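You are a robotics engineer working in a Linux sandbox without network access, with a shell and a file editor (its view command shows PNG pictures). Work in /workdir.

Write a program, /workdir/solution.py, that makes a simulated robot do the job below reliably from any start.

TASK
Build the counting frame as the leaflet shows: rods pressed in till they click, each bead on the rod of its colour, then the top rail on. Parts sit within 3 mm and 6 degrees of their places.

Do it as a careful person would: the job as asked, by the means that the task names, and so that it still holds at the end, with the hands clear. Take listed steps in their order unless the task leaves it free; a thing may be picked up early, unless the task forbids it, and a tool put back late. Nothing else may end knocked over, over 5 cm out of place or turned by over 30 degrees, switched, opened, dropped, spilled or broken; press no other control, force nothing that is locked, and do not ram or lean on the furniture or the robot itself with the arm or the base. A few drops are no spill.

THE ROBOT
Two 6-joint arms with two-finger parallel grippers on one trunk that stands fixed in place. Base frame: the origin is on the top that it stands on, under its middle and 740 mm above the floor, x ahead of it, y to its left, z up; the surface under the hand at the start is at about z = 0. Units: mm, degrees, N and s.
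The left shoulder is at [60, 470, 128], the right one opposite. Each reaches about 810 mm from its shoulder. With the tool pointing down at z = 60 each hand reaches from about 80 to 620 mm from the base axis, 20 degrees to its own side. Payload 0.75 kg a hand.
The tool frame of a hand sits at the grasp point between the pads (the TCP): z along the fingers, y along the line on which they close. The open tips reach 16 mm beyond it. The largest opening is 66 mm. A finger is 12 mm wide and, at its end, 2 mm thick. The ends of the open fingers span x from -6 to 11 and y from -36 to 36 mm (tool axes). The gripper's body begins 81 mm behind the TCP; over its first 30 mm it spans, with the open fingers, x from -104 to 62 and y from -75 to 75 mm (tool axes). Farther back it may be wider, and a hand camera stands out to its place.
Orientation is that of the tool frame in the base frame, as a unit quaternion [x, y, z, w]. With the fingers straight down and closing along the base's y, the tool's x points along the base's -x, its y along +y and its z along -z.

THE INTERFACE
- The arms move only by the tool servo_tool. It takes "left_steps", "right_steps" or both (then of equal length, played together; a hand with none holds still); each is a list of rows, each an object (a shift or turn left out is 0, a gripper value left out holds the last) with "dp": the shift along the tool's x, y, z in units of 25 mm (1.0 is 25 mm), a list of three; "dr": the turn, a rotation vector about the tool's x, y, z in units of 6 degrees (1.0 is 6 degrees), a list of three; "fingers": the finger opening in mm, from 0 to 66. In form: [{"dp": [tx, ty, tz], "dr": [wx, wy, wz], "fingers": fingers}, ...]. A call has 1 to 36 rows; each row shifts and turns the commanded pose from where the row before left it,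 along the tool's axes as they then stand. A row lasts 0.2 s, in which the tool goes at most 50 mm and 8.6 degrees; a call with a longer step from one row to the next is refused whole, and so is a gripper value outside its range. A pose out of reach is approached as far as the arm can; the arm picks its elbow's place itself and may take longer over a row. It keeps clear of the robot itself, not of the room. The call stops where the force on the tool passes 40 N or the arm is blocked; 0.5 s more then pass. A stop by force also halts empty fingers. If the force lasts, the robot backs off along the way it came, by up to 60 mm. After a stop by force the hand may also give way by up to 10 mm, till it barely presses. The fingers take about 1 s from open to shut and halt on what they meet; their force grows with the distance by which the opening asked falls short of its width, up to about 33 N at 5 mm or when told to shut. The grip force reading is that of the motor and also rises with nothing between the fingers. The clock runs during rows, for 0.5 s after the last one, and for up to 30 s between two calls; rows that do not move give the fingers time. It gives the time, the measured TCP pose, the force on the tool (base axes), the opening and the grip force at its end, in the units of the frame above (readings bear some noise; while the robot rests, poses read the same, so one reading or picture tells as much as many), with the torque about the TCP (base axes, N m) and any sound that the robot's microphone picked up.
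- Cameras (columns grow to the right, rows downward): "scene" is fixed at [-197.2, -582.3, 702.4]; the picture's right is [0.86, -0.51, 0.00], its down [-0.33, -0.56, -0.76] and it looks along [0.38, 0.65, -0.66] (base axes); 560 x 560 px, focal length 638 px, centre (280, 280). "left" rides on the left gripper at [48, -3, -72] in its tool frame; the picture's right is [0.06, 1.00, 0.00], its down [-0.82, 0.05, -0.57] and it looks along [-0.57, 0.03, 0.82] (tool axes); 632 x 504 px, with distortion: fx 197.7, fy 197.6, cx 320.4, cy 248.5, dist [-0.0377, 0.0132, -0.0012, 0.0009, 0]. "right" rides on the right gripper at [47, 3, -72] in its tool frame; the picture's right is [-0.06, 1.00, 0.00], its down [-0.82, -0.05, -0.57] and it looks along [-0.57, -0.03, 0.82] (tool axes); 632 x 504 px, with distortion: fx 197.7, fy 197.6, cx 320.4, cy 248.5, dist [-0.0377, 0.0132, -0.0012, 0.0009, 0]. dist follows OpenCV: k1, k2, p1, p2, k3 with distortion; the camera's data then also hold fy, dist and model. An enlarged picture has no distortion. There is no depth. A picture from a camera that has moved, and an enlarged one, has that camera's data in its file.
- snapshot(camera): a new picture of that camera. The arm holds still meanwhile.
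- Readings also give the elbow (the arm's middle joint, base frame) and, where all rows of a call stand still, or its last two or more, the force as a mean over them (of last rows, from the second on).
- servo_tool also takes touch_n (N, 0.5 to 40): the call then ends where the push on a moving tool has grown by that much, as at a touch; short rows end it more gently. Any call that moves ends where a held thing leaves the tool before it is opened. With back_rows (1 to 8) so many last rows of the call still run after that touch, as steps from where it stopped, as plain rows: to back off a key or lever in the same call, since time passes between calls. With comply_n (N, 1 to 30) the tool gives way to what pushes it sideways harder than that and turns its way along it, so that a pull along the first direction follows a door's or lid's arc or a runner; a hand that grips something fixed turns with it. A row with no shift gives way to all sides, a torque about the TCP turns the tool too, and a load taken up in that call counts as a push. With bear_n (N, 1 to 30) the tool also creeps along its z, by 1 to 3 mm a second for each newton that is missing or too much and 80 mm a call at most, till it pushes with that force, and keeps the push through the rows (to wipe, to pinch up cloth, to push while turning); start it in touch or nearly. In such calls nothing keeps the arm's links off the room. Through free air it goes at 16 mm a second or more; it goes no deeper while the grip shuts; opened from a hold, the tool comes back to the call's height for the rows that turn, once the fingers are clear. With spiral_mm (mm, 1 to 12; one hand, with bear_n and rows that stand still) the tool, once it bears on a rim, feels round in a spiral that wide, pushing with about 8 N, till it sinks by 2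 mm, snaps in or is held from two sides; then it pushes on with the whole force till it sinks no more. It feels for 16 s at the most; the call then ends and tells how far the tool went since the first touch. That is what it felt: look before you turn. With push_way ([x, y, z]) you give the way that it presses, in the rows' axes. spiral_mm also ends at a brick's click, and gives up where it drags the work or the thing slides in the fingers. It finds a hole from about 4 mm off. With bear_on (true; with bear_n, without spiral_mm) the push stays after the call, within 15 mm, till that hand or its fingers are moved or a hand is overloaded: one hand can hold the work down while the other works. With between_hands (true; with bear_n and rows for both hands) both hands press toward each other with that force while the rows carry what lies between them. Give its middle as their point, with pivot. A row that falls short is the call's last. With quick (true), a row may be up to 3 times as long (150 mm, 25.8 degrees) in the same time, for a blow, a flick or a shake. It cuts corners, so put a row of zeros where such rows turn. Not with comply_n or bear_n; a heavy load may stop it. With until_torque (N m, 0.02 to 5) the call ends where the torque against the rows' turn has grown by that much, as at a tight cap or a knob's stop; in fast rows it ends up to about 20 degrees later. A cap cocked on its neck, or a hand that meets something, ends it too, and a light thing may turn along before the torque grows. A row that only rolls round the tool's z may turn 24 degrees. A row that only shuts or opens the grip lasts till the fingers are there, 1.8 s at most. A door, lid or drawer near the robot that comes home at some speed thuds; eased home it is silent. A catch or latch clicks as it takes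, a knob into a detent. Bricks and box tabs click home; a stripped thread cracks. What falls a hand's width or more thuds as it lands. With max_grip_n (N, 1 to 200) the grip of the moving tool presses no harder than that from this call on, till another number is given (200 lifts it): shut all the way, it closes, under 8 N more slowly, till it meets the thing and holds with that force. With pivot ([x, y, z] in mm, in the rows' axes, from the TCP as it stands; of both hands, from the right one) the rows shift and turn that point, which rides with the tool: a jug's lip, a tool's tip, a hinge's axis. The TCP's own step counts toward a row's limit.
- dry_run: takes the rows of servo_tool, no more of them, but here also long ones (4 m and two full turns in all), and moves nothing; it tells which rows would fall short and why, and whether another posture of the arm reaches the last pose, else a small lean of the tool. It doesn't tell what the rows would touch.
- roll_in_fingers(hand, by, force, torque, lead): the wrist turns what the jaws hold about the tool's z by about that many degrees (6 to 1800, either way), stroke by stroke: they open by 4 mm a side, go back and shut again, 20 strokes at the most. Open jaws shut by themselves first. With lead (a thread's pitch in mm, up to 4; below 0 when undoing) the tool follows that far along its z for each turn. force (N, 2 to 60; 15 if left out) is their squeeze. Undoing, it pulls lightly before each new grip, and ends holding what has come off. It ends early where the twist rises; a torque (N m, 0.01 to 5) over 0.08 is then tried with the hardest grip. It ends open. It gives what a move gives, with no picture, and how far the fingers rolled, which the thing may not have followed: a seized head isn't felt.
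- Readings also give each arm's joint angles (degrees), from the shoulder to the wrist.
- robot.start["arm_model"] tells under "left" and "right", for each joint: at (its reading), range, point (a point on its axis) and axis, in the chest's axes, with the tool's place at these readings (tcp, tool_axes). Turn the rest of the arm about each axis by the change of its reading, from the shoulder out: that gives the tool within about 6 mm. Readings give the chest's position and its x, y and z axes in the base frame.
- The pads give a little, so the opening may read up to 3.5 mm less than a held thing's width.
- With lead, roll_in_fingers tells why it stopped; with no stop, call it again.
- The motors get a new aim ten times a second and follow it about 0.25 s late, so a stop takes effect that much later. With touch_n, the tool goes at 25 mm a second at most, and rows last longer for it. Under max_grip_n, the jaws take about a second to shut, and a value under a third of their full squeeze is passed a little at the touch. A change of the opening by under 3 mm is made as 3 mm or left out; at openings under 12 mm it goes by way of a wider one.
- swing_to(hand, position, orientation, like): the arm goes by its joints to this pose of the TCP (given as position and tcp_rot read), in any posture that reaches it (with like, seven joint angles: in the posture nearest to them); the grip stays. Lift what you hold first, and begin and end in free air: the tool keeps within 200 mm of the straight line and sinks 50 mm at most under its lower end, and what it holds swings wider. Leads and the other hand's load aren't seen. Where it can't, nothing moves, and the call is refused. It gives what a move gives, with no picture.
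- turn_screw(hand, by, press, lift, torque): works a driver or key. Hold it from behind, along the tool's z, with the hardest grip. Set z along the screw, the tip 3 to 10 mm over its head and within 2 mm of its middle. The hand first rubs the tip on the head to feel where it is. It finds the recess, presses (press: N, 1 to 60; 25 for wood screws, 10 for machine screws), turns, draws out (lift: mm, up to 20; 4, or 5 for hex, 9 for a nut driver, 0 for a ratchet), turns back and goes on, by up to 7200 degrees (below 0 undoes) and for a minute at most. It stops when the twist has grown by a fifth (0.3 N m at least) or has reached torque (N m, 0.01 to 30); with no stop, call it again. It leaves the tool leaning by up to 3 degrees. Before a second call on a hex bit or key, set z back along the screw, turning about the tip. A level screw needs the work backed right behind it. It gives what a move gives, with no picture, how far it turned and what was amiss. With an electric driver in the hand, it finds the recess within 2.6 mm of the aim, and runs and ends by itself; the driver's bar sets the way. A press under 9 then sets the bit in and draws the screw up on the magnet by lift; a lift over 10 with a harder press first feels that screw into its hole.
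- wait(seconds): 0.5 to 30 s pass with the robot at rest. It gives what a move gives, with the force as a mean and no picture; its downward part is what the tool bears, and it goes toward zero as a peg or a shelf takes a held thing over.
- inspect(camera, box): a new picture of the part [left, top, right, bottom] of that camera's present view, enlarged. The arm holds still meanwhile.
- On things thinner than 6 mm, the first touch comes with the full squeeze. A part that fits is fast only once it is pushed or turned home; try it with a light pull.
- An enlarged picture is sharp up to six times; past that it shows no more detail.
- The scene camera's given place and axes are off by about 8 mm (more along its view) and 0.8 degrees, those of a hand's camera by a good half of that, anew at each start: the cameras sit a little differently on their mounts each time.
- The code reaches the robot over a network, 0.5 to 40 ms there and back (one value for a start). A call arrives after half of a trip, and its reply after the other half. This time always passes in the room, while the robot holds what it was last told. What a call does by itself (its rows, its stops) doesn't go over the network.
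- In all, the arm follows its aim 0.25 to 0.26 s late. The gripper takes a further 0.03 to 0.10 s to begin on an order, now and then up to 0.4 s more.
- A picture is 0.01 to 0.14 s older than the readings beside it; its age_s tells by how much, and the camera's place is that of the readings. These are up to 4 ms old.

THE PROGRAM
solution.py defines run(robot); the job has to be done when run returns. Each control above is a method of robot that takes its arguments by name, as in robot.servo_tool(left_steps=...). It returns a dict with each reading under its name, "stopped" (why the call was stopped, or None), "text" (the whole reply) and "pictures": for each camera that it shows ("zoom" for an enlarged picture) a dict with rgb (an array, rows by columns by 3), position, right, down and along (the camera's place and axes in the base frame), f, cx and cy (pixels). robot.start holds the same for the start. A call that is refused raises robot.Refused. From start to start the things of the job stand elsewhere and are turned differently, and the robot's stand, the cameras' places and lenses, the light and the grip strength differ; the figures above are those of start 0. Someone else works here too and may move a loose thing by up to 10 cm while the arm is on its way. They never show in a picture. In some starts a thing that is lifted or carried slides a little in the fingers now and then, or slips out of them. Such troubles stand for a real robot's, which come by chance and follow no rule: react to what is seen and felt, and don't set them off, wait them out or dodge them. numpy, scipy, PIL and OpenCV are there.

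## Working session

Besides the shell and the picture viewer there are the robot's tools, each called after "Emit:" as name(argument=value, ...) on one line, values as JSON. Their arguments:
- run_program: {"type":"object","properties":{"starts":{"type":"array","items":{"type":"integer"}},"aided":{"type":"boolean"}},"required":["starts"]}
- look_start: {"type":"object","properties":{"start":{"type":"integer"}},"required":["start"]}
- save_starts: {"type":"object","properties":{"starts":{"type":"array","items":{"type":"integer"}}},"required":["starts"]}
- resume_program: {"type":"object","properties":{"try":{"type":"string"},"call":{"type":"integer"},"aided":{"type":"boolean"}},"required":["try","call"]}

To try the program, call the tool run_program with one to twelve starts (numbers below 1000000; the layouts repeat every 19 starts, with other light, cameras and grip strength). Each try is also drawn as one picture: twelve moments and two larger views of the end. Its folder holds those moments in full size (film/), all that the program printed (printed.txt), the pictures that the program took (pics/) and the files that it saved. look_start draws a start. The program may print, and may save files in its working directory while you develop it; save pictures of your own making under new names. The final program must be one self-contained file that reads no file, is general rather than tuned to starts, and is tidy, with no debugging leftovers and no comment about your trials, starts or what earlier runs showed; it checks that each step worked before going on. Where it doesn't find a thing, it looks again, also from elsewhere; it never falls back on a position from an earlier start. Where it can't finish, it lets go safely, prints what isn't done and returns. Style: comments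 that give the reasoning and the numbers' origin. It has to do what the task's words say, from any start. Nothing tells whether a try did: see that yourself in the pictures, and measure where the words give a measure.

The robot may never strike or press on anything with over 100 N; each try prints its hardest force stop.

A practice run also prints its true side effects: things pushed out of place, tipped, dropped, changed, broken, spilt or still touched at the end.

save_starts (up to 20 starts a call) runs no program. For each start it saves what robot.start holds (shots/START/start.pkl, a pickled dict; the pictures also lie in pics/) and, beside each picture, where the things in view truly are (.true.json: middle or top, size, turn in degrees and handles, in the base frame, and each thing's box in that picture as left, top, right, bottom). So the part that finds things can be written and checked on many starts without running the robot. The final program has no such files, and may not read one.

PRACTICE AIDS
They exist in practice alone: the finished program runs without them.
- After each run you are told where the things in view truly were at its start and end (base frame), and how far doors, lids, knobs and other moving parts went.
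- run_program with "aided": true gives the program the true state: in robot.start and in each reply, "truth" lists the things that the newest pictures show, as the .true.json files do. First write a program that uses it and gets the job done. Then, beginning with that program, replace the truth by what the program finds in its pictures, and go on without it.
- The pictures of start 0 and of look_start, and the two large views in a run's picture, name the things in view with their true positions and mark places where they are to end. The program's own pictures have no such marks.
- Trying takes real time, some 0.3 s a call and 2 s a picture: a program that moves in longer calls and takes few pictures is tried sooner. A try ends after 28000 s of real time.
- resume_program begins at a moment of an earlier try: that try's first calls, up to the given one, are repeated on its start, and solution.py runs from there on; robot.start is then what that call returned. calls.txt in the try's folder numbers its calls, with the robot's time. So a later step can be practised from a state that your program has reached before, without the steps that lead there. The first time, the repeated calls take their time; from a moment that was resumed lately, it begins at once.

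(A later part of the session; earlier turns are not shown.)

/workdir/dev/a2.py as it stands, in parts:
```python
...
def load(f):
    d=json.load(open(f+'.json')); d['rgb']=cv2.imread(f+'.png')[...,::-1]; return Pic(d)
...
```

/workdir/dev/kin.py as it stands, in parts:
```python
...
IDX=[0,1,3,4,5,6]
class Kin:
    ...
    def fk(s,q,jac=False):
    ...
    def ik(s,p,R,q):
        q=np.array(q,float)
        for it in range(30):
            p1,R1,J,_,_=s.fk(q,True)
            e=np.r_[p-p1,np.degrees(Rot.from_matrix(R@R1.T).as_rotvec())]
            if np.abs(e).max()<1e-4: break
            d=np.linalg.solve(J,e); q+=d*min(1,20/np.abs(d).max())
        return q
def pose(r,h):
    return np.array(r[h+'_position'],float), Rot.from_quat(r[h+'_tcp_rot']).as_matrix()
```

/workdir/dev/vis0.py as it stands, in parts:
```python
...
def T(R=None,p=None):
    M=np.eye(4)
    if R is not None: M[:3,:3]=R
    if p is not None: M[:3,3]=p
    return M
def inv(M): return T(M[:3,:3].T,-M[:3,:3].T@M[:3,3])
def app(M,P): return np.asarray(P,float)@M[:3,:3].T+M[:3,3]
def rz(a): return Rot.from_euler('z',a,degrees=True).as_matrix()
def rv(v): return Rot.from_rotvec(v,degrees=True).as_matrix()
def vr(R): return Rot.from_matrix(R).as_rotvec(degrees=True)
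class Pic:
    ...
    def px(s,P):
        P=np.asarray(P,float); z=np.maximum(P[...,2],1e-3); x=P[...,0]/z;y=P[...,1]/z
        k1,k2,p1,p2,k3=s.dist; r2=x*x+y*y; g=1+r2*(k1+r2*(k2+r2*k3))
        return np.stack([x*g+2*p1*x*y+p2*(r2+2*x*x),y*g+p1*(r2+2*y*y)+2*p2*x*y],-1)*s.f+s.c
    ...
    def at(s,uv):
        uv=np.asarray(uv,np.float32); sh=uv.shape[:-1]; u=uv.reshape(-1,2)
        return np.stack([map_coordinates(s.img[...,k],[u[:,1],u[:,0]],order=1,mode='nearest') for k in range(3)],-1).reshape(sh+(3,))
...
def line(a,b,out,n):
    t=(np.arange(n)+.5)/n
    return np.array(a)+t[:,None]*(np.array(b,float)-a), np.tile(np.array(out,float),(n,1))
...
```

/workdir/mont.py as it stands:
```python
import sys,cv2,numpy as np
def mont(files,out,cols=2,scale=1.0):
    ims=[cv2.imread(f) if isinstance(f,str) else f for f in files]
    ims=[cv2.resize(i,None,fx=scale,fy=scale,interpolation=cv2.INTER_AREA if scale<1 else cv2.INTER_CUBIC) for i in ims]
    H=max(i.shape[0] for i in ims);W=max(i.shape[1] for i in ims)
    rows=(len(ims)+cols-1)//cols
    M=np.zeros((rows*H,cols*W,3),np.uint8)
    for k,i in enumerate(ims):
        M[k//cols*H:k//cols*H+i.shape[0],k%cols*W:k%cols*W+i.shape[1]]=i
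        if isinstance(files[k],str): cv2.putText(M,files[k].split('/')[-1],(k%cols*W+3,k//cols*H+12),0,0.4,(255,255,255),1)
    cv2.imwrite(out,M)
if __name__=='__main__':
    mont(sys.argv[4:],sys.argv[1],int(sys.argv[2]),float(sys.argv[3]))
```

View /workdir/v/a.png

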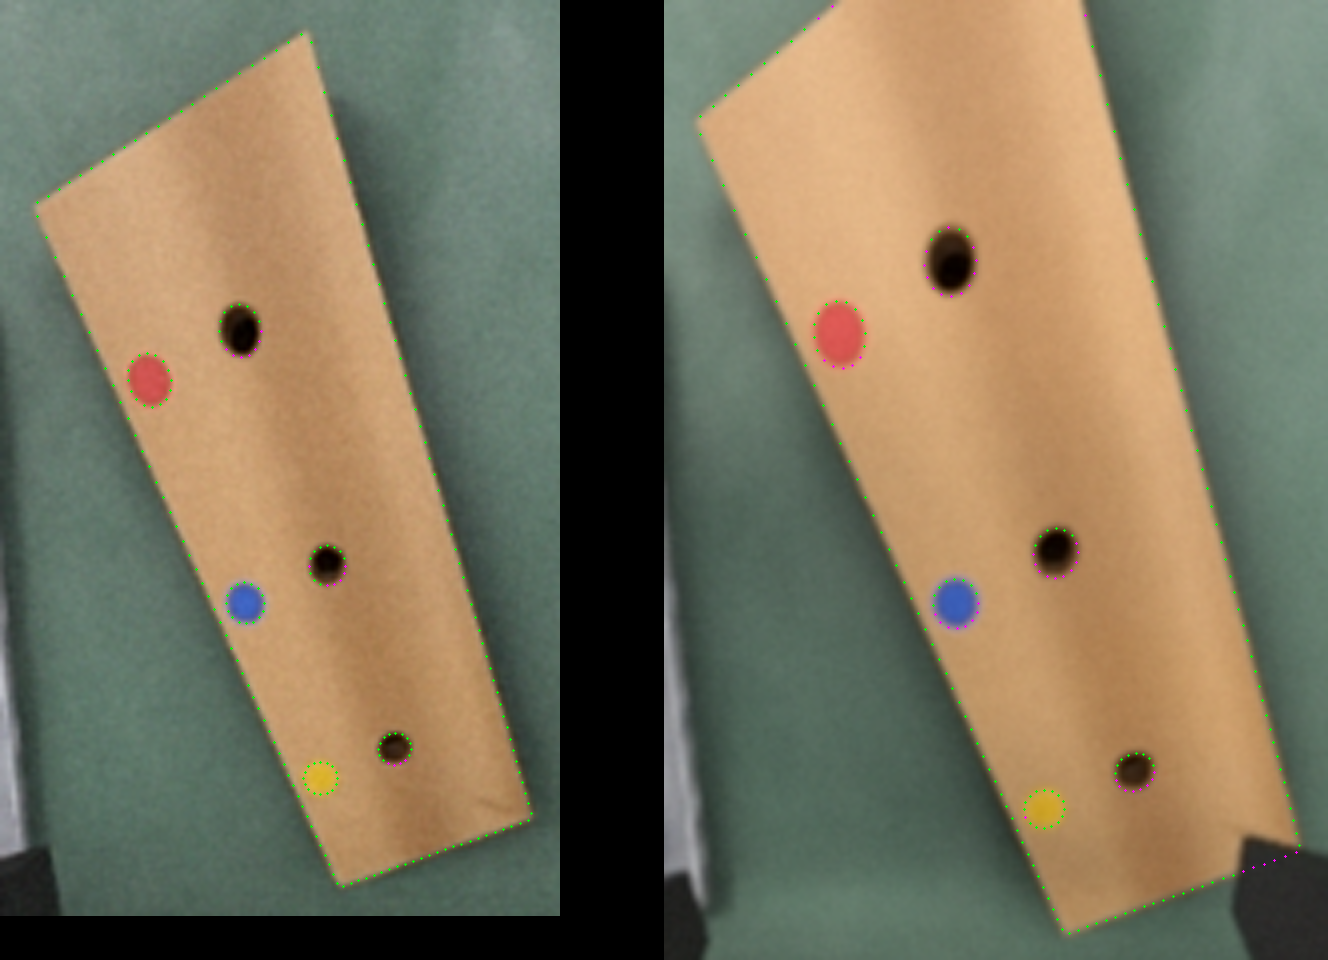

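```bash
cd /workdir; cat > dev/lib0.py <<'EOF'
import pickle
DOWN=np.diag([-1.,1,-1])
def down(yaw,pitch=0,roll=0): return rz(yaw)@DOWN@Rot.from_euler('yx',[pitch,roll],degrees=True).as_matrix()
class A0:
    def __init__(s,robot,h):
        s.robot=robot;s.h=h;s.k=Kin(robot.start,h);s.r=robot.start;s.cmd=pose(s.r,h);s.qc=s.k.ik(*s.cmd,s.q);s.log=[]
    @property
    def q(s): return np.array(s.r[s.h+'_joint angles'])[IDX]
    def path(s,qs,f=None,hold=0,**kw):
        rows=[];p0,R0=s.cmd
        for q in qs:
            p,R=s.k.fk(q); rows.append({'dp':(R0.T@(p-p0)/25).tolist(),'dr':(vr(R0.T@R)/6).tolist()}); p0,R0=p,R
        if f is not None: rows[0]['fingers']=f
        rows+=[{}]*hold
        for i in range(0,len(rows),36):
            s.r=s.robot.servo_tool(**{s.h+'_steps':rows[i:i+36]},**kw)
            ex=[l for l in s.r['text'].split('\n') if not l.startswith(('left_','right_','chest','t:','truth','left joints','right joints'))]
            if ex: print('  !',ex)
        s.cmd=(p0,R0);s.qc=np.array(qs[-1]); s.log.append(dict(qc=s.qc,r={k:v for k,v in s.r.items() if k not in('pictures','truth')}))
    def goq(s,q,n=None,**kw):
        q=np.array(q,float)
        if n is None:
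            n=1
            while True:
                F=[s.k.fk(s.qc+(q-s.qc)*i/n) for i in range(n+1)]
                if all(np.linalg.norm(a[0]-b[0])<35 and np.linalg.norm(vr(a[1].T@b[1]))<8 for a,b in zip(F,F[1:])): break
                n+=1
        s.path([s.qc+(q-s.qc)*(i+1)/n for i in range(n)],**kw)
    def go(s,p,R,step=30,**kw):
        p=np.array(p,float);p0,R0=s.cmd;v=vr(R0.T@R)
        n=int(max(1,np.ceil(np.linalg.norm(p-p0)/step),np.ceil(np.linalg.norm(v)/8)))
        qs=[];q=s.qc
        for i in range(1,n+1):
            q=s.k.ik(p0+(p-p0)*i/n,R0@rv(v*i/n),q);qs.append(q)
        s.path(qs,**kw)
EOF
cat > dev/e2.py <<'EOF'
def run(robot):
    np.set_printoptions(precision=2,suppress=True,linewidth=200)
    L=A0(robot,'left');R=A0(robot,'right'); S={}
    R.go([250,-400,300],down(0))
    sc=Pic(robot.start['pictures']['scene'])
    def zoom(cam,c,half,name,a):
        r=robot.inspect(camera=cam,box=[int(c[0]-half),int(c[1]-half),int(c[0]+half),int(c[1]+half)])
        S[name]=dict(pic=r['pictures']['zoom'],r={k:v for k,v in a.r.items() if k not in('pictures','truth')})
    for f in (66,34,10,0):
        L.goq(L.qc,f=f,hold=6)
        r=robot.inspect(camera='left',box=[225,150,425,310]); S['own%d'%f]=dict(pic=r['pictures']['zoom'],r=L.r['left_width'])
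    L.go([250,200,300],down(-60),f=66)
    p=np.array([230,-20,300.]); v=p-sc.T[:3,3]; v/=np.linalg.norm(v)
    z=np.array([0.35,-0.94,0]); z-=v*(z@v); z/=np.linalg.norm(z)
    R0=np.array([v,np.cross(z,v),z]).T
    L.go(p,R0,hold=3)
    c=sc.px(app(inv(sc.T),p-70*z))
    for roll in (0,90,150):
        L.go(p,R0@rz(roll),hold=3,f=66); L.goq(L.qc,hold=5); zoom('scene',c,115,'g%d'%roll,L)
        if roll==0:
            L.goq(L.qc,hold=6,f=34); zoom('scene',c,115,'g0_34',L)
    L.go(p,R0,f=66); L.go([250,200,300],down(-60))
    L.go([238,320,60],down(-50),hold=3)
    r=robot.inspect(camera='left',box=[130,60,510,340]); S['rail']=dict(pic=r['pictures']['zoom'])
    L.go([238,320,200],down(-50))
    L.go([257,55,200],down(-60),hold=3)
    n0=len(L.log)
    for j in range(6):
        st=np.zeros(6); st[j]=0.25
        for sg,n in ((1,10),(-1,20 if j==1 else 12),(1,18 if j==1 else 8)):
            for i in range(n): L.goq(L.qc+sg*st)
    S['fric']=L.log[n0-1:]
    S['start']=robot.start
    pickle.dump(S,open('log.pkl','wb'))
EOF
cat dev/kin.py dev/vis0.py dev/lib0.py dev/e2.py > solution.py
```

```text
(no output)
```

Emit:
run_program(starts=[1])

```text
start 1: the program ran to its end; ended at 191 s after 226 calls; force stops 0; side effects: none; picture: runs/004_start1/film.png
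truly, at the start (base frame, mm): counting frame base middle [257.0, 55.0, 14.0], turned 99.0 degrees; top rail middle [238.0, 320.0, 7.0], turned 40.0 degrees; bead middle [250.0, -138.0, 12.0], turned -94.0 degrees; bead middle [243.0, -193.0, 12.0], turned -94.0 degrees; bead middle [240.0, -249.0, 12.0], turned -94.0 degrees; bead middle [304.0, -139.0, 12.0], turned -94.0 degrees; bead middle [305.0, -195.0, 12.0], turned -94.0 degrees; bead middle [297.0, -256.0, 12.0], turned -94.0 degrees; bead middle [367.0, -143.0, 12.0], turned -94.0 degrees; bead middle [362.0, -204.0, 12.0], turned -94.0 degrees; bead middle [356.0, -259.0, 12.0], turned -94.0 degrees; rod middle [386.0, 223.0, 69.0], turned -103.0 degrees; rod middle [375.0, 175.0, 69.0], turned -103.0 degrees; rod middle [363.0, 126.0, 69.0], turned -103.0 degrees; rod block middle [375.0, 175.0, 14.0], turned -103.0 degrees; bead tray middle [302.0, -197.0, 6.0], turned -94.0 degrees
truly, at the end (base frame, mm): counting frame base middle [257.0, 55.0, 14.0], turned 99.0 degrees; top rail middle [238.0, 320.0, 7.0], turned 40.0 degrees; bead middle [250.0, -138.0, 12.0], turned -94.0 degrees; bead middle [243.0, -193.0, 12.0], turned -94.0 degrees; bead middle [240.0, -249.0, 12.0], turned -94.0 degrees; bead middle [304.0, -139.0, 12.0], turned -94.0 degrees; bead middle [305.0, -195.0, 12.0], turned -94.0 degrees; bead middle [297.0, -256.0, 12.0], turned -94.0 degrees; bead middle [367.0, -143.0, 12.0], turned -94.0 degrees; bead middle [362.0, -204.0, 12.0], turned -94.0 degrees; bead middle [356.0, -259.0, 12.0], turned -94.0 degrees; rod middle [386.0, 223.0, 69.0], turned -103.0 degrees; rod middle [375.0, 175.0, 69.0], turned -103.0 degrees; rod middle [363.0, 126.0, 69.0], turned -103.0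 degrees; rod block middle [375.0, 175.0, 14.0], turned -103.0 degrees; bead tray middle [302.0, -197.0, 6.0], turned -94.0 degrees
  ! ["left hand out of reach, approached as far as the arm can: row 11 (row 11: the arm can't take that pose from this posture; short by 14.0 mm and 7.0 degrees)"]
  ! ['left hand out of reach, approached as far as the arm can: row 12 (row 12: joint 5 at its end (1 is at the shoulder); short by 14.0 mm and 7.0 degrees)']
```

```bash
cd /workdir; python3 - <<'EOF'
import sys,pickle; sys.path.insert(0,'dev')
from kin import *
from vis0 import *
from mont import mont
S=pickle.load(open('runs/004_start1/log.pkl','rb'))
ims=[]
for n in ('g0','g0_34','g90','g150'):
    pic=Pic(S[n]['pic']); p,R=pose(S[n]['r'],'left'); M=inv(pic.T)@T(R,p)
    ax=1 if n.startswith('g0') else 0
    s=2.4
    a,z=np.meshgrid(np.arange(-130,130,1/s),np.arange(-170,40,1/s))
    P=np.zeros(a.shape+(3,));P[...,ax]=a;P[...,2]=z
    im=(np.clip(pic.at(pic.px(app(M,P)))/200,0,1)**0.6*255).astype(np.uint8)[...,::-1].copy()
    for g in range(-120,130,20):
        x=int((g+130)*s); cv2.line(im,(x,0),(x,im.shape[0]),(0,255,255) if g==0 else (200,120,0),1); cv2.putText(im,str(g),(x+1,12),0,0.35,(255,255,255))
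    for g in range(-160,40,20):
        y=int((g+170)*s); cv2.line(im,(0,y),(im.shape[1],y),(0,255,255) if g==0 else (200,120,0),1); cv2.putText(im,str(g),(1,y-2),0,0.35,(255,255,255))
    ims.append(im); print(n,M[:3,:3].T@(-M[:3,3]))
mont(ims,'v/a.png',2)
mont([S[n]['pic']['rgb'][...,::-1].copy() for n in('own66','own34','own0','rail')],'v/b.png',2)
print([S[n]['r'] for n in('own66','own34','own10','own0')])
EOF
```

```text
g0 [-639.64374496 -109.47699835 -267.31546227]
g0_34 [-639.61326    -110.02242637 -268.0415888 ]
g90 [-105.28479007  641.52985444 -267.60973233]
g150 [ 502.91415567  414.03774398 -266.27081814]
[65.9, 33.9, 9.9, 0.0]
```

View /workdir/v/a.png

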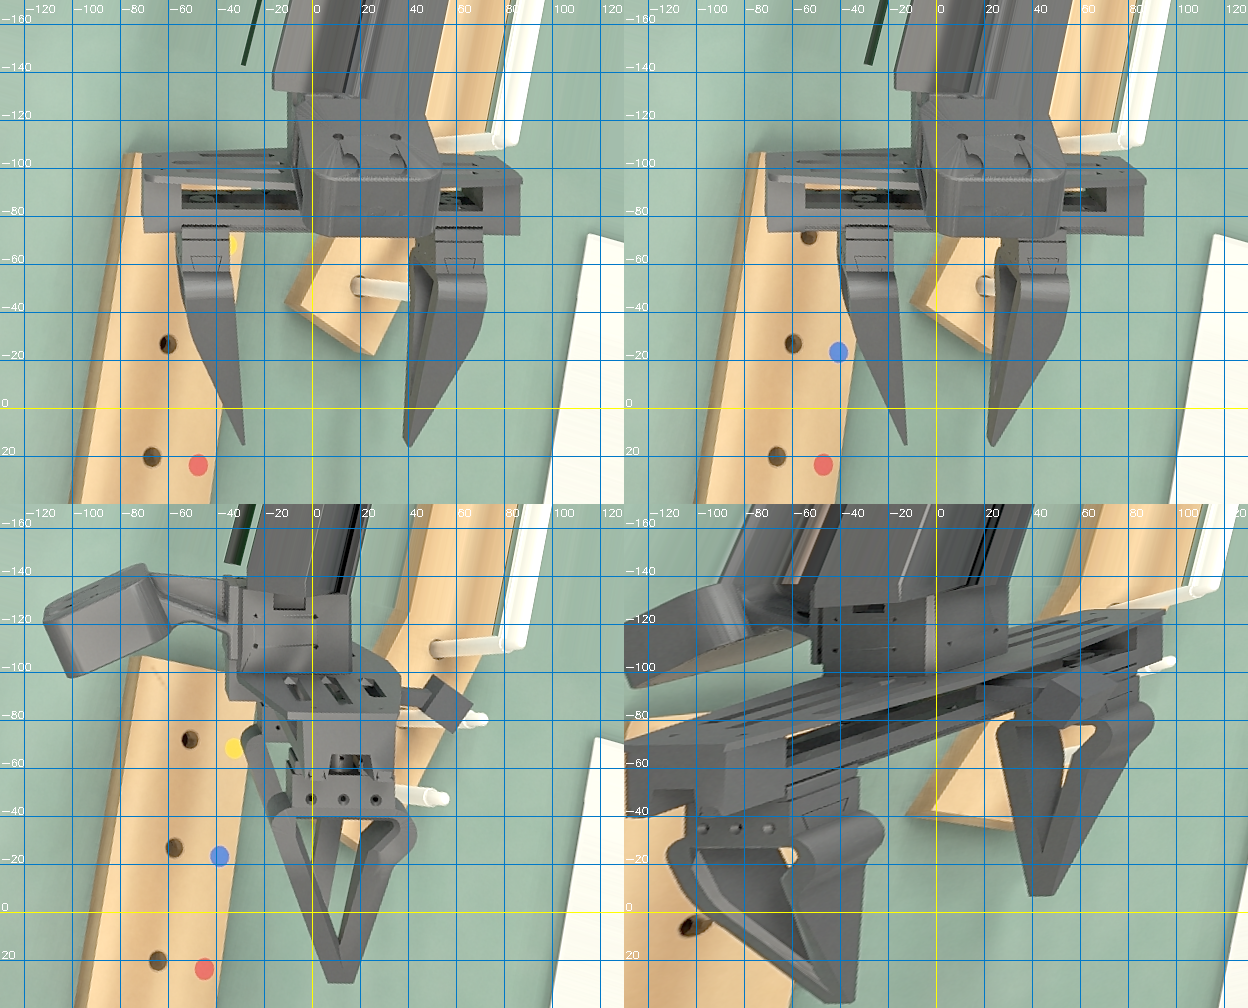

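View /workdir/v/b.png

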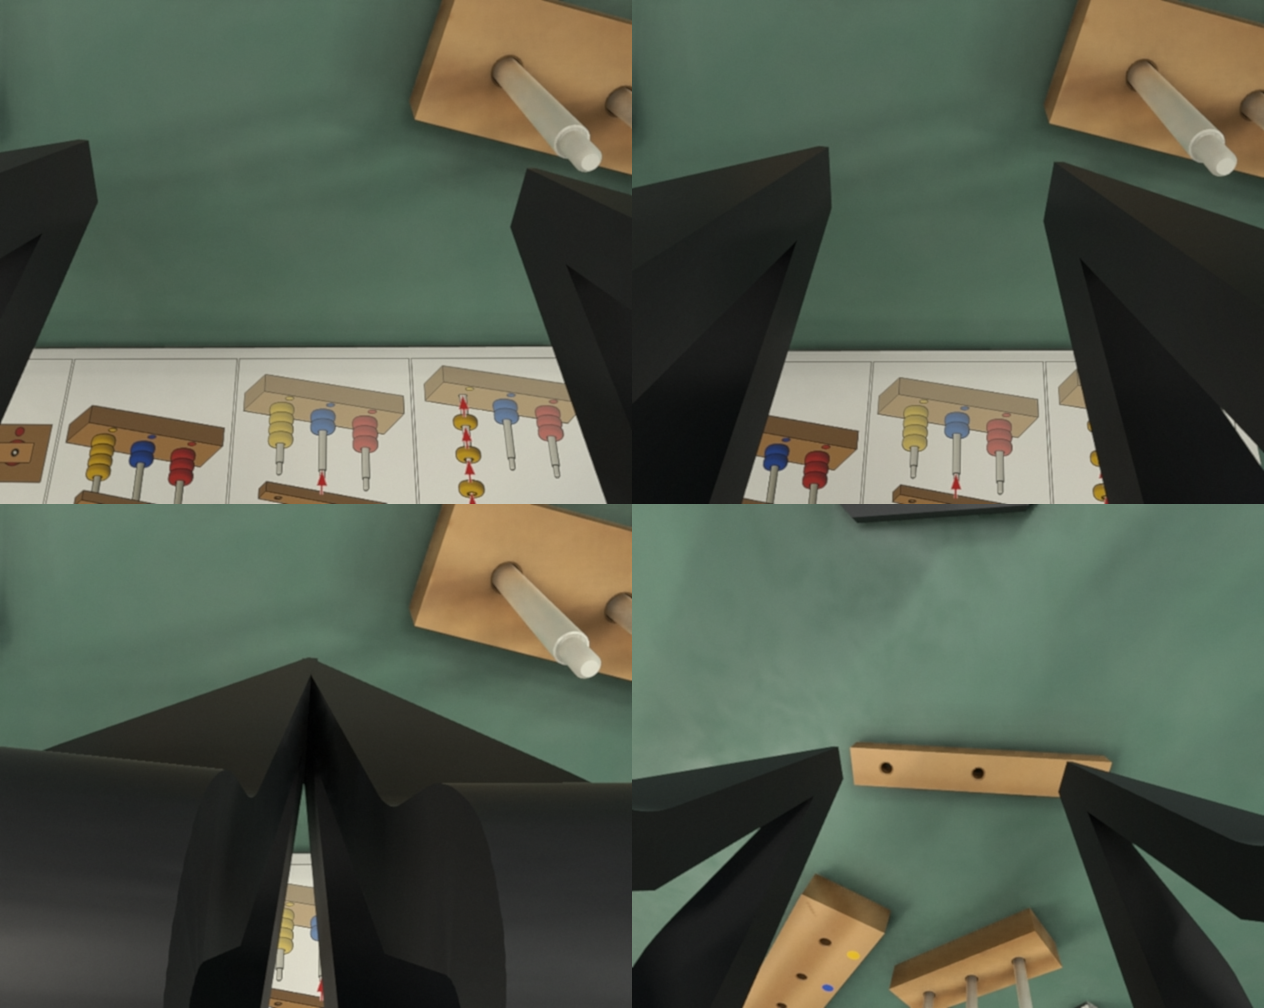

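```bash
cd /workdir; python3 - <<'EOF'
import sys,pickle; sys.path.insert(0,'dev')
from kin import *
from vis0 import *
from scipy.optimize import least_squares
np.set_printoptions(precision=2,suppress=True,linewidth=220)
S=pickle.load(open('runs/004_start1/log.pkl','rb'))
k=Kin(S['start'],'left'); F=S['fric']
def qest(r):
    q=np.array(r['left_joint angles'])[IDX]; p,R=pose(r,'left')
    p1,R1,J,_,_=k.fk(q,True); e=np.r_[p-p1,vr(R@R1.T)]
    W=np.r_[[1/0.05]*3,[1/0.04]*3]; A=np.vstack([J*W[:,None],np.eye(6)/0.03])
    return q+np.linalg.lstsq(A,np.r_[e*W,np.zeros(6)],rcond=None)[0],e
Q=np.array([np.array(f['r']['left_joint angles'])[IDX] for f in F]); QC=np.array([f['qc'] for f in F])
E=np.array([qest(f['r'])[1] for f in F]); print('fk err mean',E.mean(0),'std',E.std(0))
W=np.array([np.r_[f['r']['left_contact_force'],f['r']['left_moment']] for f in F])
i=1
for j in range(6):
    n=48 if j==1 else 30
    print('joint',j,'q0',Q[i-1,j]); print(' qc',(QC[i-1:i+n,j]-QC[i-1,j])); print(' q ',Q[i-1:i+n,j]-Q[i-1,j]); print(' e ',(QC[i-1:i+n,j]-Q[i-1:i+n,j]-(QC[i-1,j]-Q[i-1,j])).round(1)); 
    X=np.c_[QC[i-1:i+n,j]-Q[i-1:i+n,j],np.ones(n+1)]; c=np.linalg.lstsq(X,W[i-1:i+n],rcond=None)[0]
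    p,R,J,A,P=k.fk(Q[i],True); 
    print(' dW/de',c[0],'resid',(W[i-1:i+n]-X@c).std(0),'tauF',J[:3].T@c[0,:3]*180/np.pi/1000,'tauM',J[3:].T@c[0,3:], 'others moved',np.ptp(Q[i-1:i+n],axis=0))
    i+=n
EOF
```

```text
fk err mean [ 0.16  0.02  0.15  0.01 -0.    0.01] std [0.22 0.18 0.3  0.06 0.06 0.06]
joint 0 q0 64.9
 qc [ 0.    0.25  0.5   0.75  1.    1.25  1.5   1.75  2.    2.25  2.5   2.25  2.    1.75  1.5   1.25  1.    0.75  0.5   0.25  0.   -0.25 -0.5  -0.25  0.    0.25  0.5   0.75  1.    1.25  1.5 ]
 q  [0.  0.1 0.3 0.6 1.  1.2 1.5 1.8 1.8 2.1 2.5 2.5 2.4 2.2 2.  1.7 1.4 1.1 0.8 0.6 0.4 0.2 0.  0.  0.2 0.3 0.4 0.7 0.9 1.2 1.4]
 e  [ 0.   0.2  0.2  0.2  0.   0.1  0.  -0.   0.2  0.2  0.  -0.2 -0.4 -0.4 -0.5 -0.4 -0.4 -0.3 -0.3 -0.3 -0.4 -0.4 -0.5 -0.2 -0.2 -0.   0.1  0.1  0.1  0.1  0.1]
 dW/de [ -6.51  18.99 -11.6   -0.23  -0.34   0.06] resid [2.88 6.06 4.66 0.17 0.09 0.03] tauF [-0.88  2.6   5.65 -0.42  3.69  0.  ] tauM [-0.06 -0.36 -0.36 -0.22 -0.36  0.08] others moved [2.5 0.4 1.1 0.6 0.6 0.4]
joint 1 q0 23.2
 qc [ 0.    0.25  0.5   0.75  1.    1.25  1.5   1.75  2.    2.25  2.5   2.25  2.    1.75  1.5   1.25  1.    0.75  0.5   0.25  0.   -0.25 -0.5  -0.75 -1.   -1.25 -1.5  -1.75 -2.   -2.25 -2.5  -2.25 -2.   -1.75 -1.5  -1.25
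 -1.   -0.75 -0.5  -0.25  0.    0.25  0.5   0.75  1.    1.25  1.5   1.75  2.  ]
 q  [0.  0.  0.  0.1 0.1 0.3 0.3 0.3 0.5 0.5 0.6 0.8 0.8 0.8 0.8 0.8 0.8 0.8 0.8 0.8 0.8 0.8 0.8 0.8 0.8 0.8 0.8 0.8 0.8 0.8 0.5 0.3 0.3 0.2 0.2 0.2 0.2 0.2 0.2 0.2 0.1 0.1 0.1 0.1 0.1 0.1 0.1 0.1 0.2]
 e  [ 0.   0.2  0.5  0.6  0.9  0.9  1.2  1.4  1.5  1.8  1.9  1.4  1.2  0.9  0.7  0.4  0.2 -0.1 -0.3 -0.6 -0.8 -1.1 -1.3 -1.6 -1.8 -2.1 -2.3 -2.6 -2.8 -3.1 -3.  -2.6 -2.3 -1.9 -1.7 -1.4 -1.2 -0.9 -0.7 -0.4 -0.1  0.1  0.4
  0.6  0.9  1.1  1.4  1.6  1.8]
 dW/de [-0.32  1.13  1.05  0.03  0.01 -0.  ] resid [3.36 7.86 6.23 0.26 0.12 0.03] tauF [-0.07 -0.61 -0.14 -0.03  0.26  0.  ] tauM [ 0.    0.03  0.03 -0.    0.03 -0.  ] others moved [0.2 0.8 4.8 0.3 2.3 0.3]
joint 2 q0 54.5
 qc [ 0.    0.25  0.5   0.75  1.    1.25  1.5   1.75  2.    2.25  2.5   2.25  2.    1.75  1.5   1.25  1.    0.75  0.5   0.25  0.   -0.25 -0.5  -0.25  0.    0.25  0.5   0.75  1.    1.25  1.5 ]
 q  [ 0.   0.1  0.8  1.3  1.6  2.   2.   3.1  3.3  3.7  4.   3.9  3.6  3.4  2.7  2.1  1.3  1.1  0.9  0.7 -0.3 -0.7 -0.7 -0.8 -0.8 -0.3  0.   0.7  0.8  1.5  2.6]
 e  [ 0.   0.1 -0.3 -0.5 -0.6 -0.8 -0.5 -1.4 -1.3 -1.5 -1.5 -1.6 -1.6 -1.6 -1.2 -0.9 -0.3 -0.4 -0.4 -0.5  0.3  0.5  0.2  0.5  0.8  0.5  0.5  0.   0.2 -0.2 -1.1]
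 dW/de [-0.22  0.67  0.77  0.03  0.   -0.01] resid [ 4.33 10.09  6.59  0.25  0.11  0.03] tauF [-0.03 -0.42 -0.11 -0.01  0.16  0.  ] tauM [ 0.01  0.03  0.03 -0.01  0.03 -0.01] others moved [0.  0.8 4.8 0.3 1.2 0. ]
joint 3 q0 1.1
 qc [ 0.    0.25  0.5   0.75  1.    1.25  1.5   1.75  2.    2.25  2.5   2.25  2.    1.75  1.5   1.25  1.    0.75  0.5   0.25 -0.   -0.25 -0.5  -0.25 -0.    0.25  0.5   0.75  1.    1.25  1.5 ]
 q  [ 0.   0.3  0.4  0.4  1.   1.   1.6  1.6  2.3  2.3  2.5  2.7  2.4  2.4  2.   1.5  1.2  1.2  0.7  0.7  0.2 -0.1 -0.2 -0.2 -0.2  0.2  0.3  0.7  1.2  1.2  1.5]
 e  [ 0.  -0.   0.1  0.4  0.   0.2 -0.1  0.1 -0.3 -0.   0.  -0.4 -0.4 -0.6 -0.5 -0.2 -0.2 -0.4 -0.2 -0.4 -0.2 -0.1 -0.3 -0.   0.2  0.1  0.2  0.1 -0.2  0.1  0. ]
 dW/de [-2.45  7.75 -4.72 -0.27 -0.32 -0.02] resid [2.91 6.7  4.13 0.24 0.12 0.02] tauF [-0.33  1.26  2.44 -0.17  1.41  0.  ] tauM [ 0.02 -0.38 -0.38 -0.18 -0.38  0.  ] others moved [0.  0.2 0.4 2.9 0.5 1. ]
joint 4 q0 109.9
 qc [ 0.    0.25  0.5   0.75  1.    1.25  1.5   1.75  2.    2.25  2.5   2.25  2.    1.75  1.5   1.25  1.    0.75  0.5   0.25  0.   -0.25 -0.5  -0.25  0.    0.25  0.5   0.75  1.    1.25  1.5 ]
 q  [ 0.   0.  -0.1  0.2  0.4  0.5  0.8  0.9  1.8  1.9  1.9  1.9  2.   1.6  1.6  0.9  0.9  0.9  0.6  0.6  0.   0.  -0.5 -0.6 -0.6 -0.6 -0.3 -0.3  0.   0.4  0.8]
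 e  [ 0.   0.2  0.6  0.6  0.6  0.8  0.7  0.9  0.2  0.4  0.6  0.4  0.   0.2 -0.1  0.4  0.1 -0.1 -0.1 -0.3  0.  -0.2  0.   0.4  0.6  0.9  0.8  1.1  1.   0.9  0.7]
 dW/de [ 3.98 -9.54  3.77 -0.43 -0.12 -0.01] resid [2.66 5.41 3.73 0.21 0.12 0.03] tauF [-0.02 -0.59 -2.51  0.05 -1.89 -0.  ] tauM [ 0.01 -0.45 -0.45  0.07 -0.44 -0.04] others moved [0.  0.1 0.7 0.3 2.6 0.1]
joint 5 q0 7.1
 qc [ 0.    0.25  0.5   0.75  1.    1.25  1.5   1.75  2.    2.25  2.5   2.25  2.    1.75  1.5   1.25  1.    0.75  0.5   0.25  0.   -0.25 -0.5  -0.25  0.    0.25  0.5   0.75  1.    1.25  1.5 ]
 q  [ 0.   0.3  0.3  0.7  0.9  1.   1.4  1.6  1.6  1.9  2.2  2.2  2.2  1.9  1.9  1.6  1.3  1.3  0.9  0.8  0.8  0.   0.  -0.1 -0.1  0.2  0.2  0.6  0.8  1.2  1.2]
 e  [ 0.  -0.1  0.2  0.   0.1  0.2  0.1  0.2  0.4  0.3  0.3  0.  -0.2 -0.2 -0.4 -0.3 -0.3 -0.6 -0.4 -0.6 -0.8 -0.2 -0.5 -0.2  0.1  0.   0.3  0.1  0.2  0.   0.3]
 dW/de [-2.18  5.08 -3.23 -0.11 -0.11 -0.08] resid [2.82 6.37 4.38 0.22 0.11 0.02] tauF [ 0.04  0.84  1.65 -0.03  0.94  0.  ] tauM [ 0.08 -0.15 -0.15 -0.04 -0.14 -0.08] others moved [0.  0.1 0.9 0.2 0.7 2.3]
```

```bash
cd /workdir; cat > dev/e3.py <<'EOF'
def run(robot):
    np.set_printoptions(precision=2,suppress=True,linewidth=200)
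    L=A0(robot,'left'); S={}
    def show(n):
        p,R=pose(L.r,'left'); print(n,'dp',p-L.cmd[0],'dr',vr(R@L.cmd[1].T),'e',L.qc-L.q,L.r['left_contact_force'],L.r['left_moment'],L.r['t'],L.r['stopped'])
    def swing(p,R):
        L.r=robot.swing_to(hand='left',position=list(map(float,p)),orientation=Rot.from_matrix(R).as_quat().tolist())
        L.cmd=(np.array(p,float),R);L.qc=L.k.ik(*L.cmd,L.q); show('swing'); print(L.r['text'][-200:].split('\n')[-3:])
    swing([257,100,200],down(-60))
    L.goq(L.qc); show('still')
    swing([257,101,200],down(-60))
    swing([257,100,190],down(-60))
    L.goq(L.qc); show('still')
    n0=len(L.log)
    for j in range(6):
        st=np.zeros(6); st[j]=0.25 if j==1 else 0.15
        for sg,n in ((1,10),(-1,20 if j==1 else 12),(1,18 if j==1 else 8)):
            for i in range(n): L.goq(L.qc+sg*st)
    S['fric']=L.log[n0-1:]
    swing([200,200,60],down(-50))
    L.go([200,200,40],down(-50),f=0,hold=5); show('above')
    L.go([200,200,0],down(-50),step=4,touch_n=6); show('touch')
    L.cmd=pose(L.r,'left');L.qc=L.k.ik(*L.cmd,L.q)
    for i in range(2): L.goq(L.qc); show('still')
    L.go(L.cmd[0]+[0,0,40],L.cmd[1]); show('up')
    L.go(L.cmd[0]+[0,0,-20],L.cmd[1]); show('down')
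    swing([200,200,60],down(-50))
    L.go([200,200,35],down(-50)); show('above')
    for i in range(22):
        L.go(L.cmd[0]+[0,0,-2],L.cmd[1]); show('z %.1f'%L.r['left_position'][2])
        if L.r['stopped']: break
    L.go(L.cmd[0]+[0,0,60],L.cmd[1]); show('up')
    S['start']=robot.start
    pickle.dump(S,open('log.pkl','wb'))
EOF
cat dev/kin.py dev/vis0.py dev/lib0.py dev/e3.py > solution.py
```

```text
(no output)
```

Emit:
run_program(starts=[1])

```text
start 1: the program ran to its end; ended at 171 s after 228 calls; force stops 1, the hardest at 47 N; side effects: none; picture: runs/005_start1/film.png
truly, at the start (base frame, mm): counting frame base middle [257.0, 55.0, 14.0], turned 99.0 degrees; top rail middle [238.0, 320.0, 7.0], turned 40.0 degrees; bead middle [250.0, -138.0, 12.0], turned -94.0 degrees; bead middle [243.0, -193.0, 12.0], turned -94.0 degrees; bead middle [240.0, -249.0, 12.0], turned -94.0 degrees; bead middle [304.0, -139.0, 12.0], turned -94.0 degrees; bead middle [305.0, -195.0, 12.0], turned -94.0 degrees; bead middle [297.0, -256.0, 12.0], turned -94.0 degrees; bead middle [367.0, -143.0, 12.0], turned -94.0 degrees; bead middle [362.0, -204.0, 12.0], turned -94.0 degrees; bead middle [356.0, -259.0, 12.0], turned -94.0 degrees; rod middle [386.0, 223.0, 69.0], turned -103.0 degrees; rod middle [375.0, 175.0, 69.0], turned -103.0 degrees; rod middle [363.0, 126.0, 69.0], turned -103.0 degrees; rod block middle [375.0, 175.0, 14.0], turned -103.0 degrees; bead tray middle [302.0, -197.0, 6.0], turned -94.0 degrees
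truly, at the end (base frame, mm): counting frame base middle [257.0, 55.0, 14.0], turned 99.0 degrees; top rail middle [238.0, 320.0, 7.0], turned 40.0 degrees; bead middle [250.0, -138.0, 12.0], turned -94.0 degrees; bead middle [243.0, -193.0, 12.0], turned -94.0 degrees; bead middle [240.0, -249.0, 12.0], turned -94.0 degrees; bead middle [304.0, -139.0, 12.0], turned -94.0 degrees; bead middle [305.0, -195.0, 12.0], turned -94.0 degrees; bead middle [297.0, -256.0, 12.0], turned -94.0 degrees; bead middle [367.0, -143.0, 12.0], turned -94.0 degrees; bead middle [362.0, -204.0, 12.0], turned -94.0 degrees; bead middle [356.0, -259.0, 12.0], turned -94.0 degrees; rod middle [386.0, 223.0, 69.0], turned -103.0 degrees; rod middle [375.0, 175.0, 69.0], turned -103.0 degrees; rod middle [363.0, 126.0, 69.0], turned -103.0 degrees; rod block middle [375.0, 175.0, 14.0], turned -103.0 degrees; bead tray middle [302.0, -197.0, 6.0], turned -94.0 degrees
[0.31, 0.18, 0.0] 160.0 None
z 30.9 dp [-0.4 -0.7 -0.1] dr [ 0.1  -0.05 -0.05] e [-0.12 -0.21  0.2   0.11 -0.14 -0.27] [-0.1, -2.7, 5.5] [0.31, 0.13, 0.03] 160.7 None
z 29.2 dp [-0.2 -1.   0.2] dr [ 0.1  -0.05 -0.05] e [-0.12 -0.24  0.24  0.11 -0.25 -0.27] [0.0, -3.3, 5.6] [0.31, 0.14, 0.01] 161.4 None
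z 27.6 dp [ 0.2 -1.4  0.6] dr [ 0.1  -0.05 -0.05] e [-0.12 -0.17  0.38  0.11 -0.26 -0.27] [0.1, -2.5, 5.4] [0.31, 0.15, -0.03] 162.2 None
z 25.2 dp [ 0.  -0.8  0.2] dr [ 0.1  -0.05 -0.05] e [-0.12 -0.09  0.12  0.11 -0.08 -0.27] [-0.2, -2.1, 5.5] [0.28, 0.15, 0.0] 162.9 None
z 23.4 dp [ 0.  -0.8  0.4] dr [ 0.1  -0.05 -0.05] e [-0.12 -0.11  0.25  0.11 -0.19 -0.17] [-0.3, -2.1, 5.5] [0.35, 0.13, 0.0] 163.6 None
z 21.6 dp [ 0.2 -1.   0.6] dr [ 0.1  -0.05 -0.05] e [-0.12 -0.13  0.28  0.11 -0.3  -0.17] [0.1, -2.0, 5.7] [0.36, 0.17, 0.04] 164.3 None
z 18.6 dp [ 0.4 -0.9 -0.4] dr [ 0.1  -0.05 -0.05] e [-0.12 -0.25  0.21  0.11 -0.11 -0.17] [1.4, -2.0, 5.1] [0.29, 0.14, 0.0] 165.1 None
z 16.4 dp [-0.1 -0.  -0.6] dr [ 0.26  0.01 -0.05] e [-0.12 -0.27  0.14  0.11 -0.02 -0.17] [0.3, -2.7, 5.5] [0.37, 0.12, -0.03] 165.8 None
z 14.4 dp [-0.2 -0.1 -0.6] dr [ 0.1  -0.05 -0.05] e [-0.12 -0.18  0.06  0.11 -0.03 -0.17] [0.4, -2.1, 5.4] [0.33, 0.17, -0.01] 166.5 None
z 13.9 dp [-0.2 -0.   0.9] dr [ 0.1  -0.05 -0.05] e [-0.12  0.11  0.08  0.11 -0.34 -0.17] [0.7, -1.8, 14.0] [0.45, 0.19, -0.01] 167.2 None
z 13.9 dp [-0.2 -0.   2.9] dr [ 0.1  -0.05  0.1 ] e [-0.12  0.41  0.2   0.11 -0.66 -0.17] [0.2, 0.1, 22.7] [0.59, 0.28, -0.02] 168.0 None
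z 13.9 dp [-0.2  0.1  4.9] dr [ 0.1  -0.05  0.1 ] e [-0.12  0.8   0.21  0.11 -0.97 -0.17] [-0.7, 1.6, 30.2] [0.65, 0.36, -0.02] 168.7 None
z 13.9 dp [-0.2  0.1  6.9] dr [-0.05 -0.1   0.1 ] e [-0.12  1.1   0.22  0.11 -1.28 -0.17] [-2.5, 5.8, 35.8] [0.76, 0.4, -0.02] 169.4 None
  ! ['stops so far: 1, the hardest at 47 N', 'stopped in row 1 (left hand): the force on the tool passed its limit at 47 N (the readings are from after the stop); the commanded pose is now the measured one']
z 14.2 dp [-1.6 -1.4  9.2] dr [-0.35 -0.21 -0.05] e [-0.42  1.5   0.23  0.01 -1.39 -0.37] [-2.1, 2.1, -1.0] [-0.34, -0.11, 0.04] 170.4 stopped in row 1 (left hand): the force on the tool passed its limit at 47 N (the readings are from after the stop); the commanded pose is now the measured one
  ! ['stops so far: 1, the hardest at 47 N']
up dp [-3.4  2.8 -0.2] dr [0.86 0.48 0.1 ] e [-0.32  0.   -0.1  -0.09 -0.95 -0.37] [-0.6, 1.6, -8.0] [-0.26, -0.07, 0.04] 171.3 None
```

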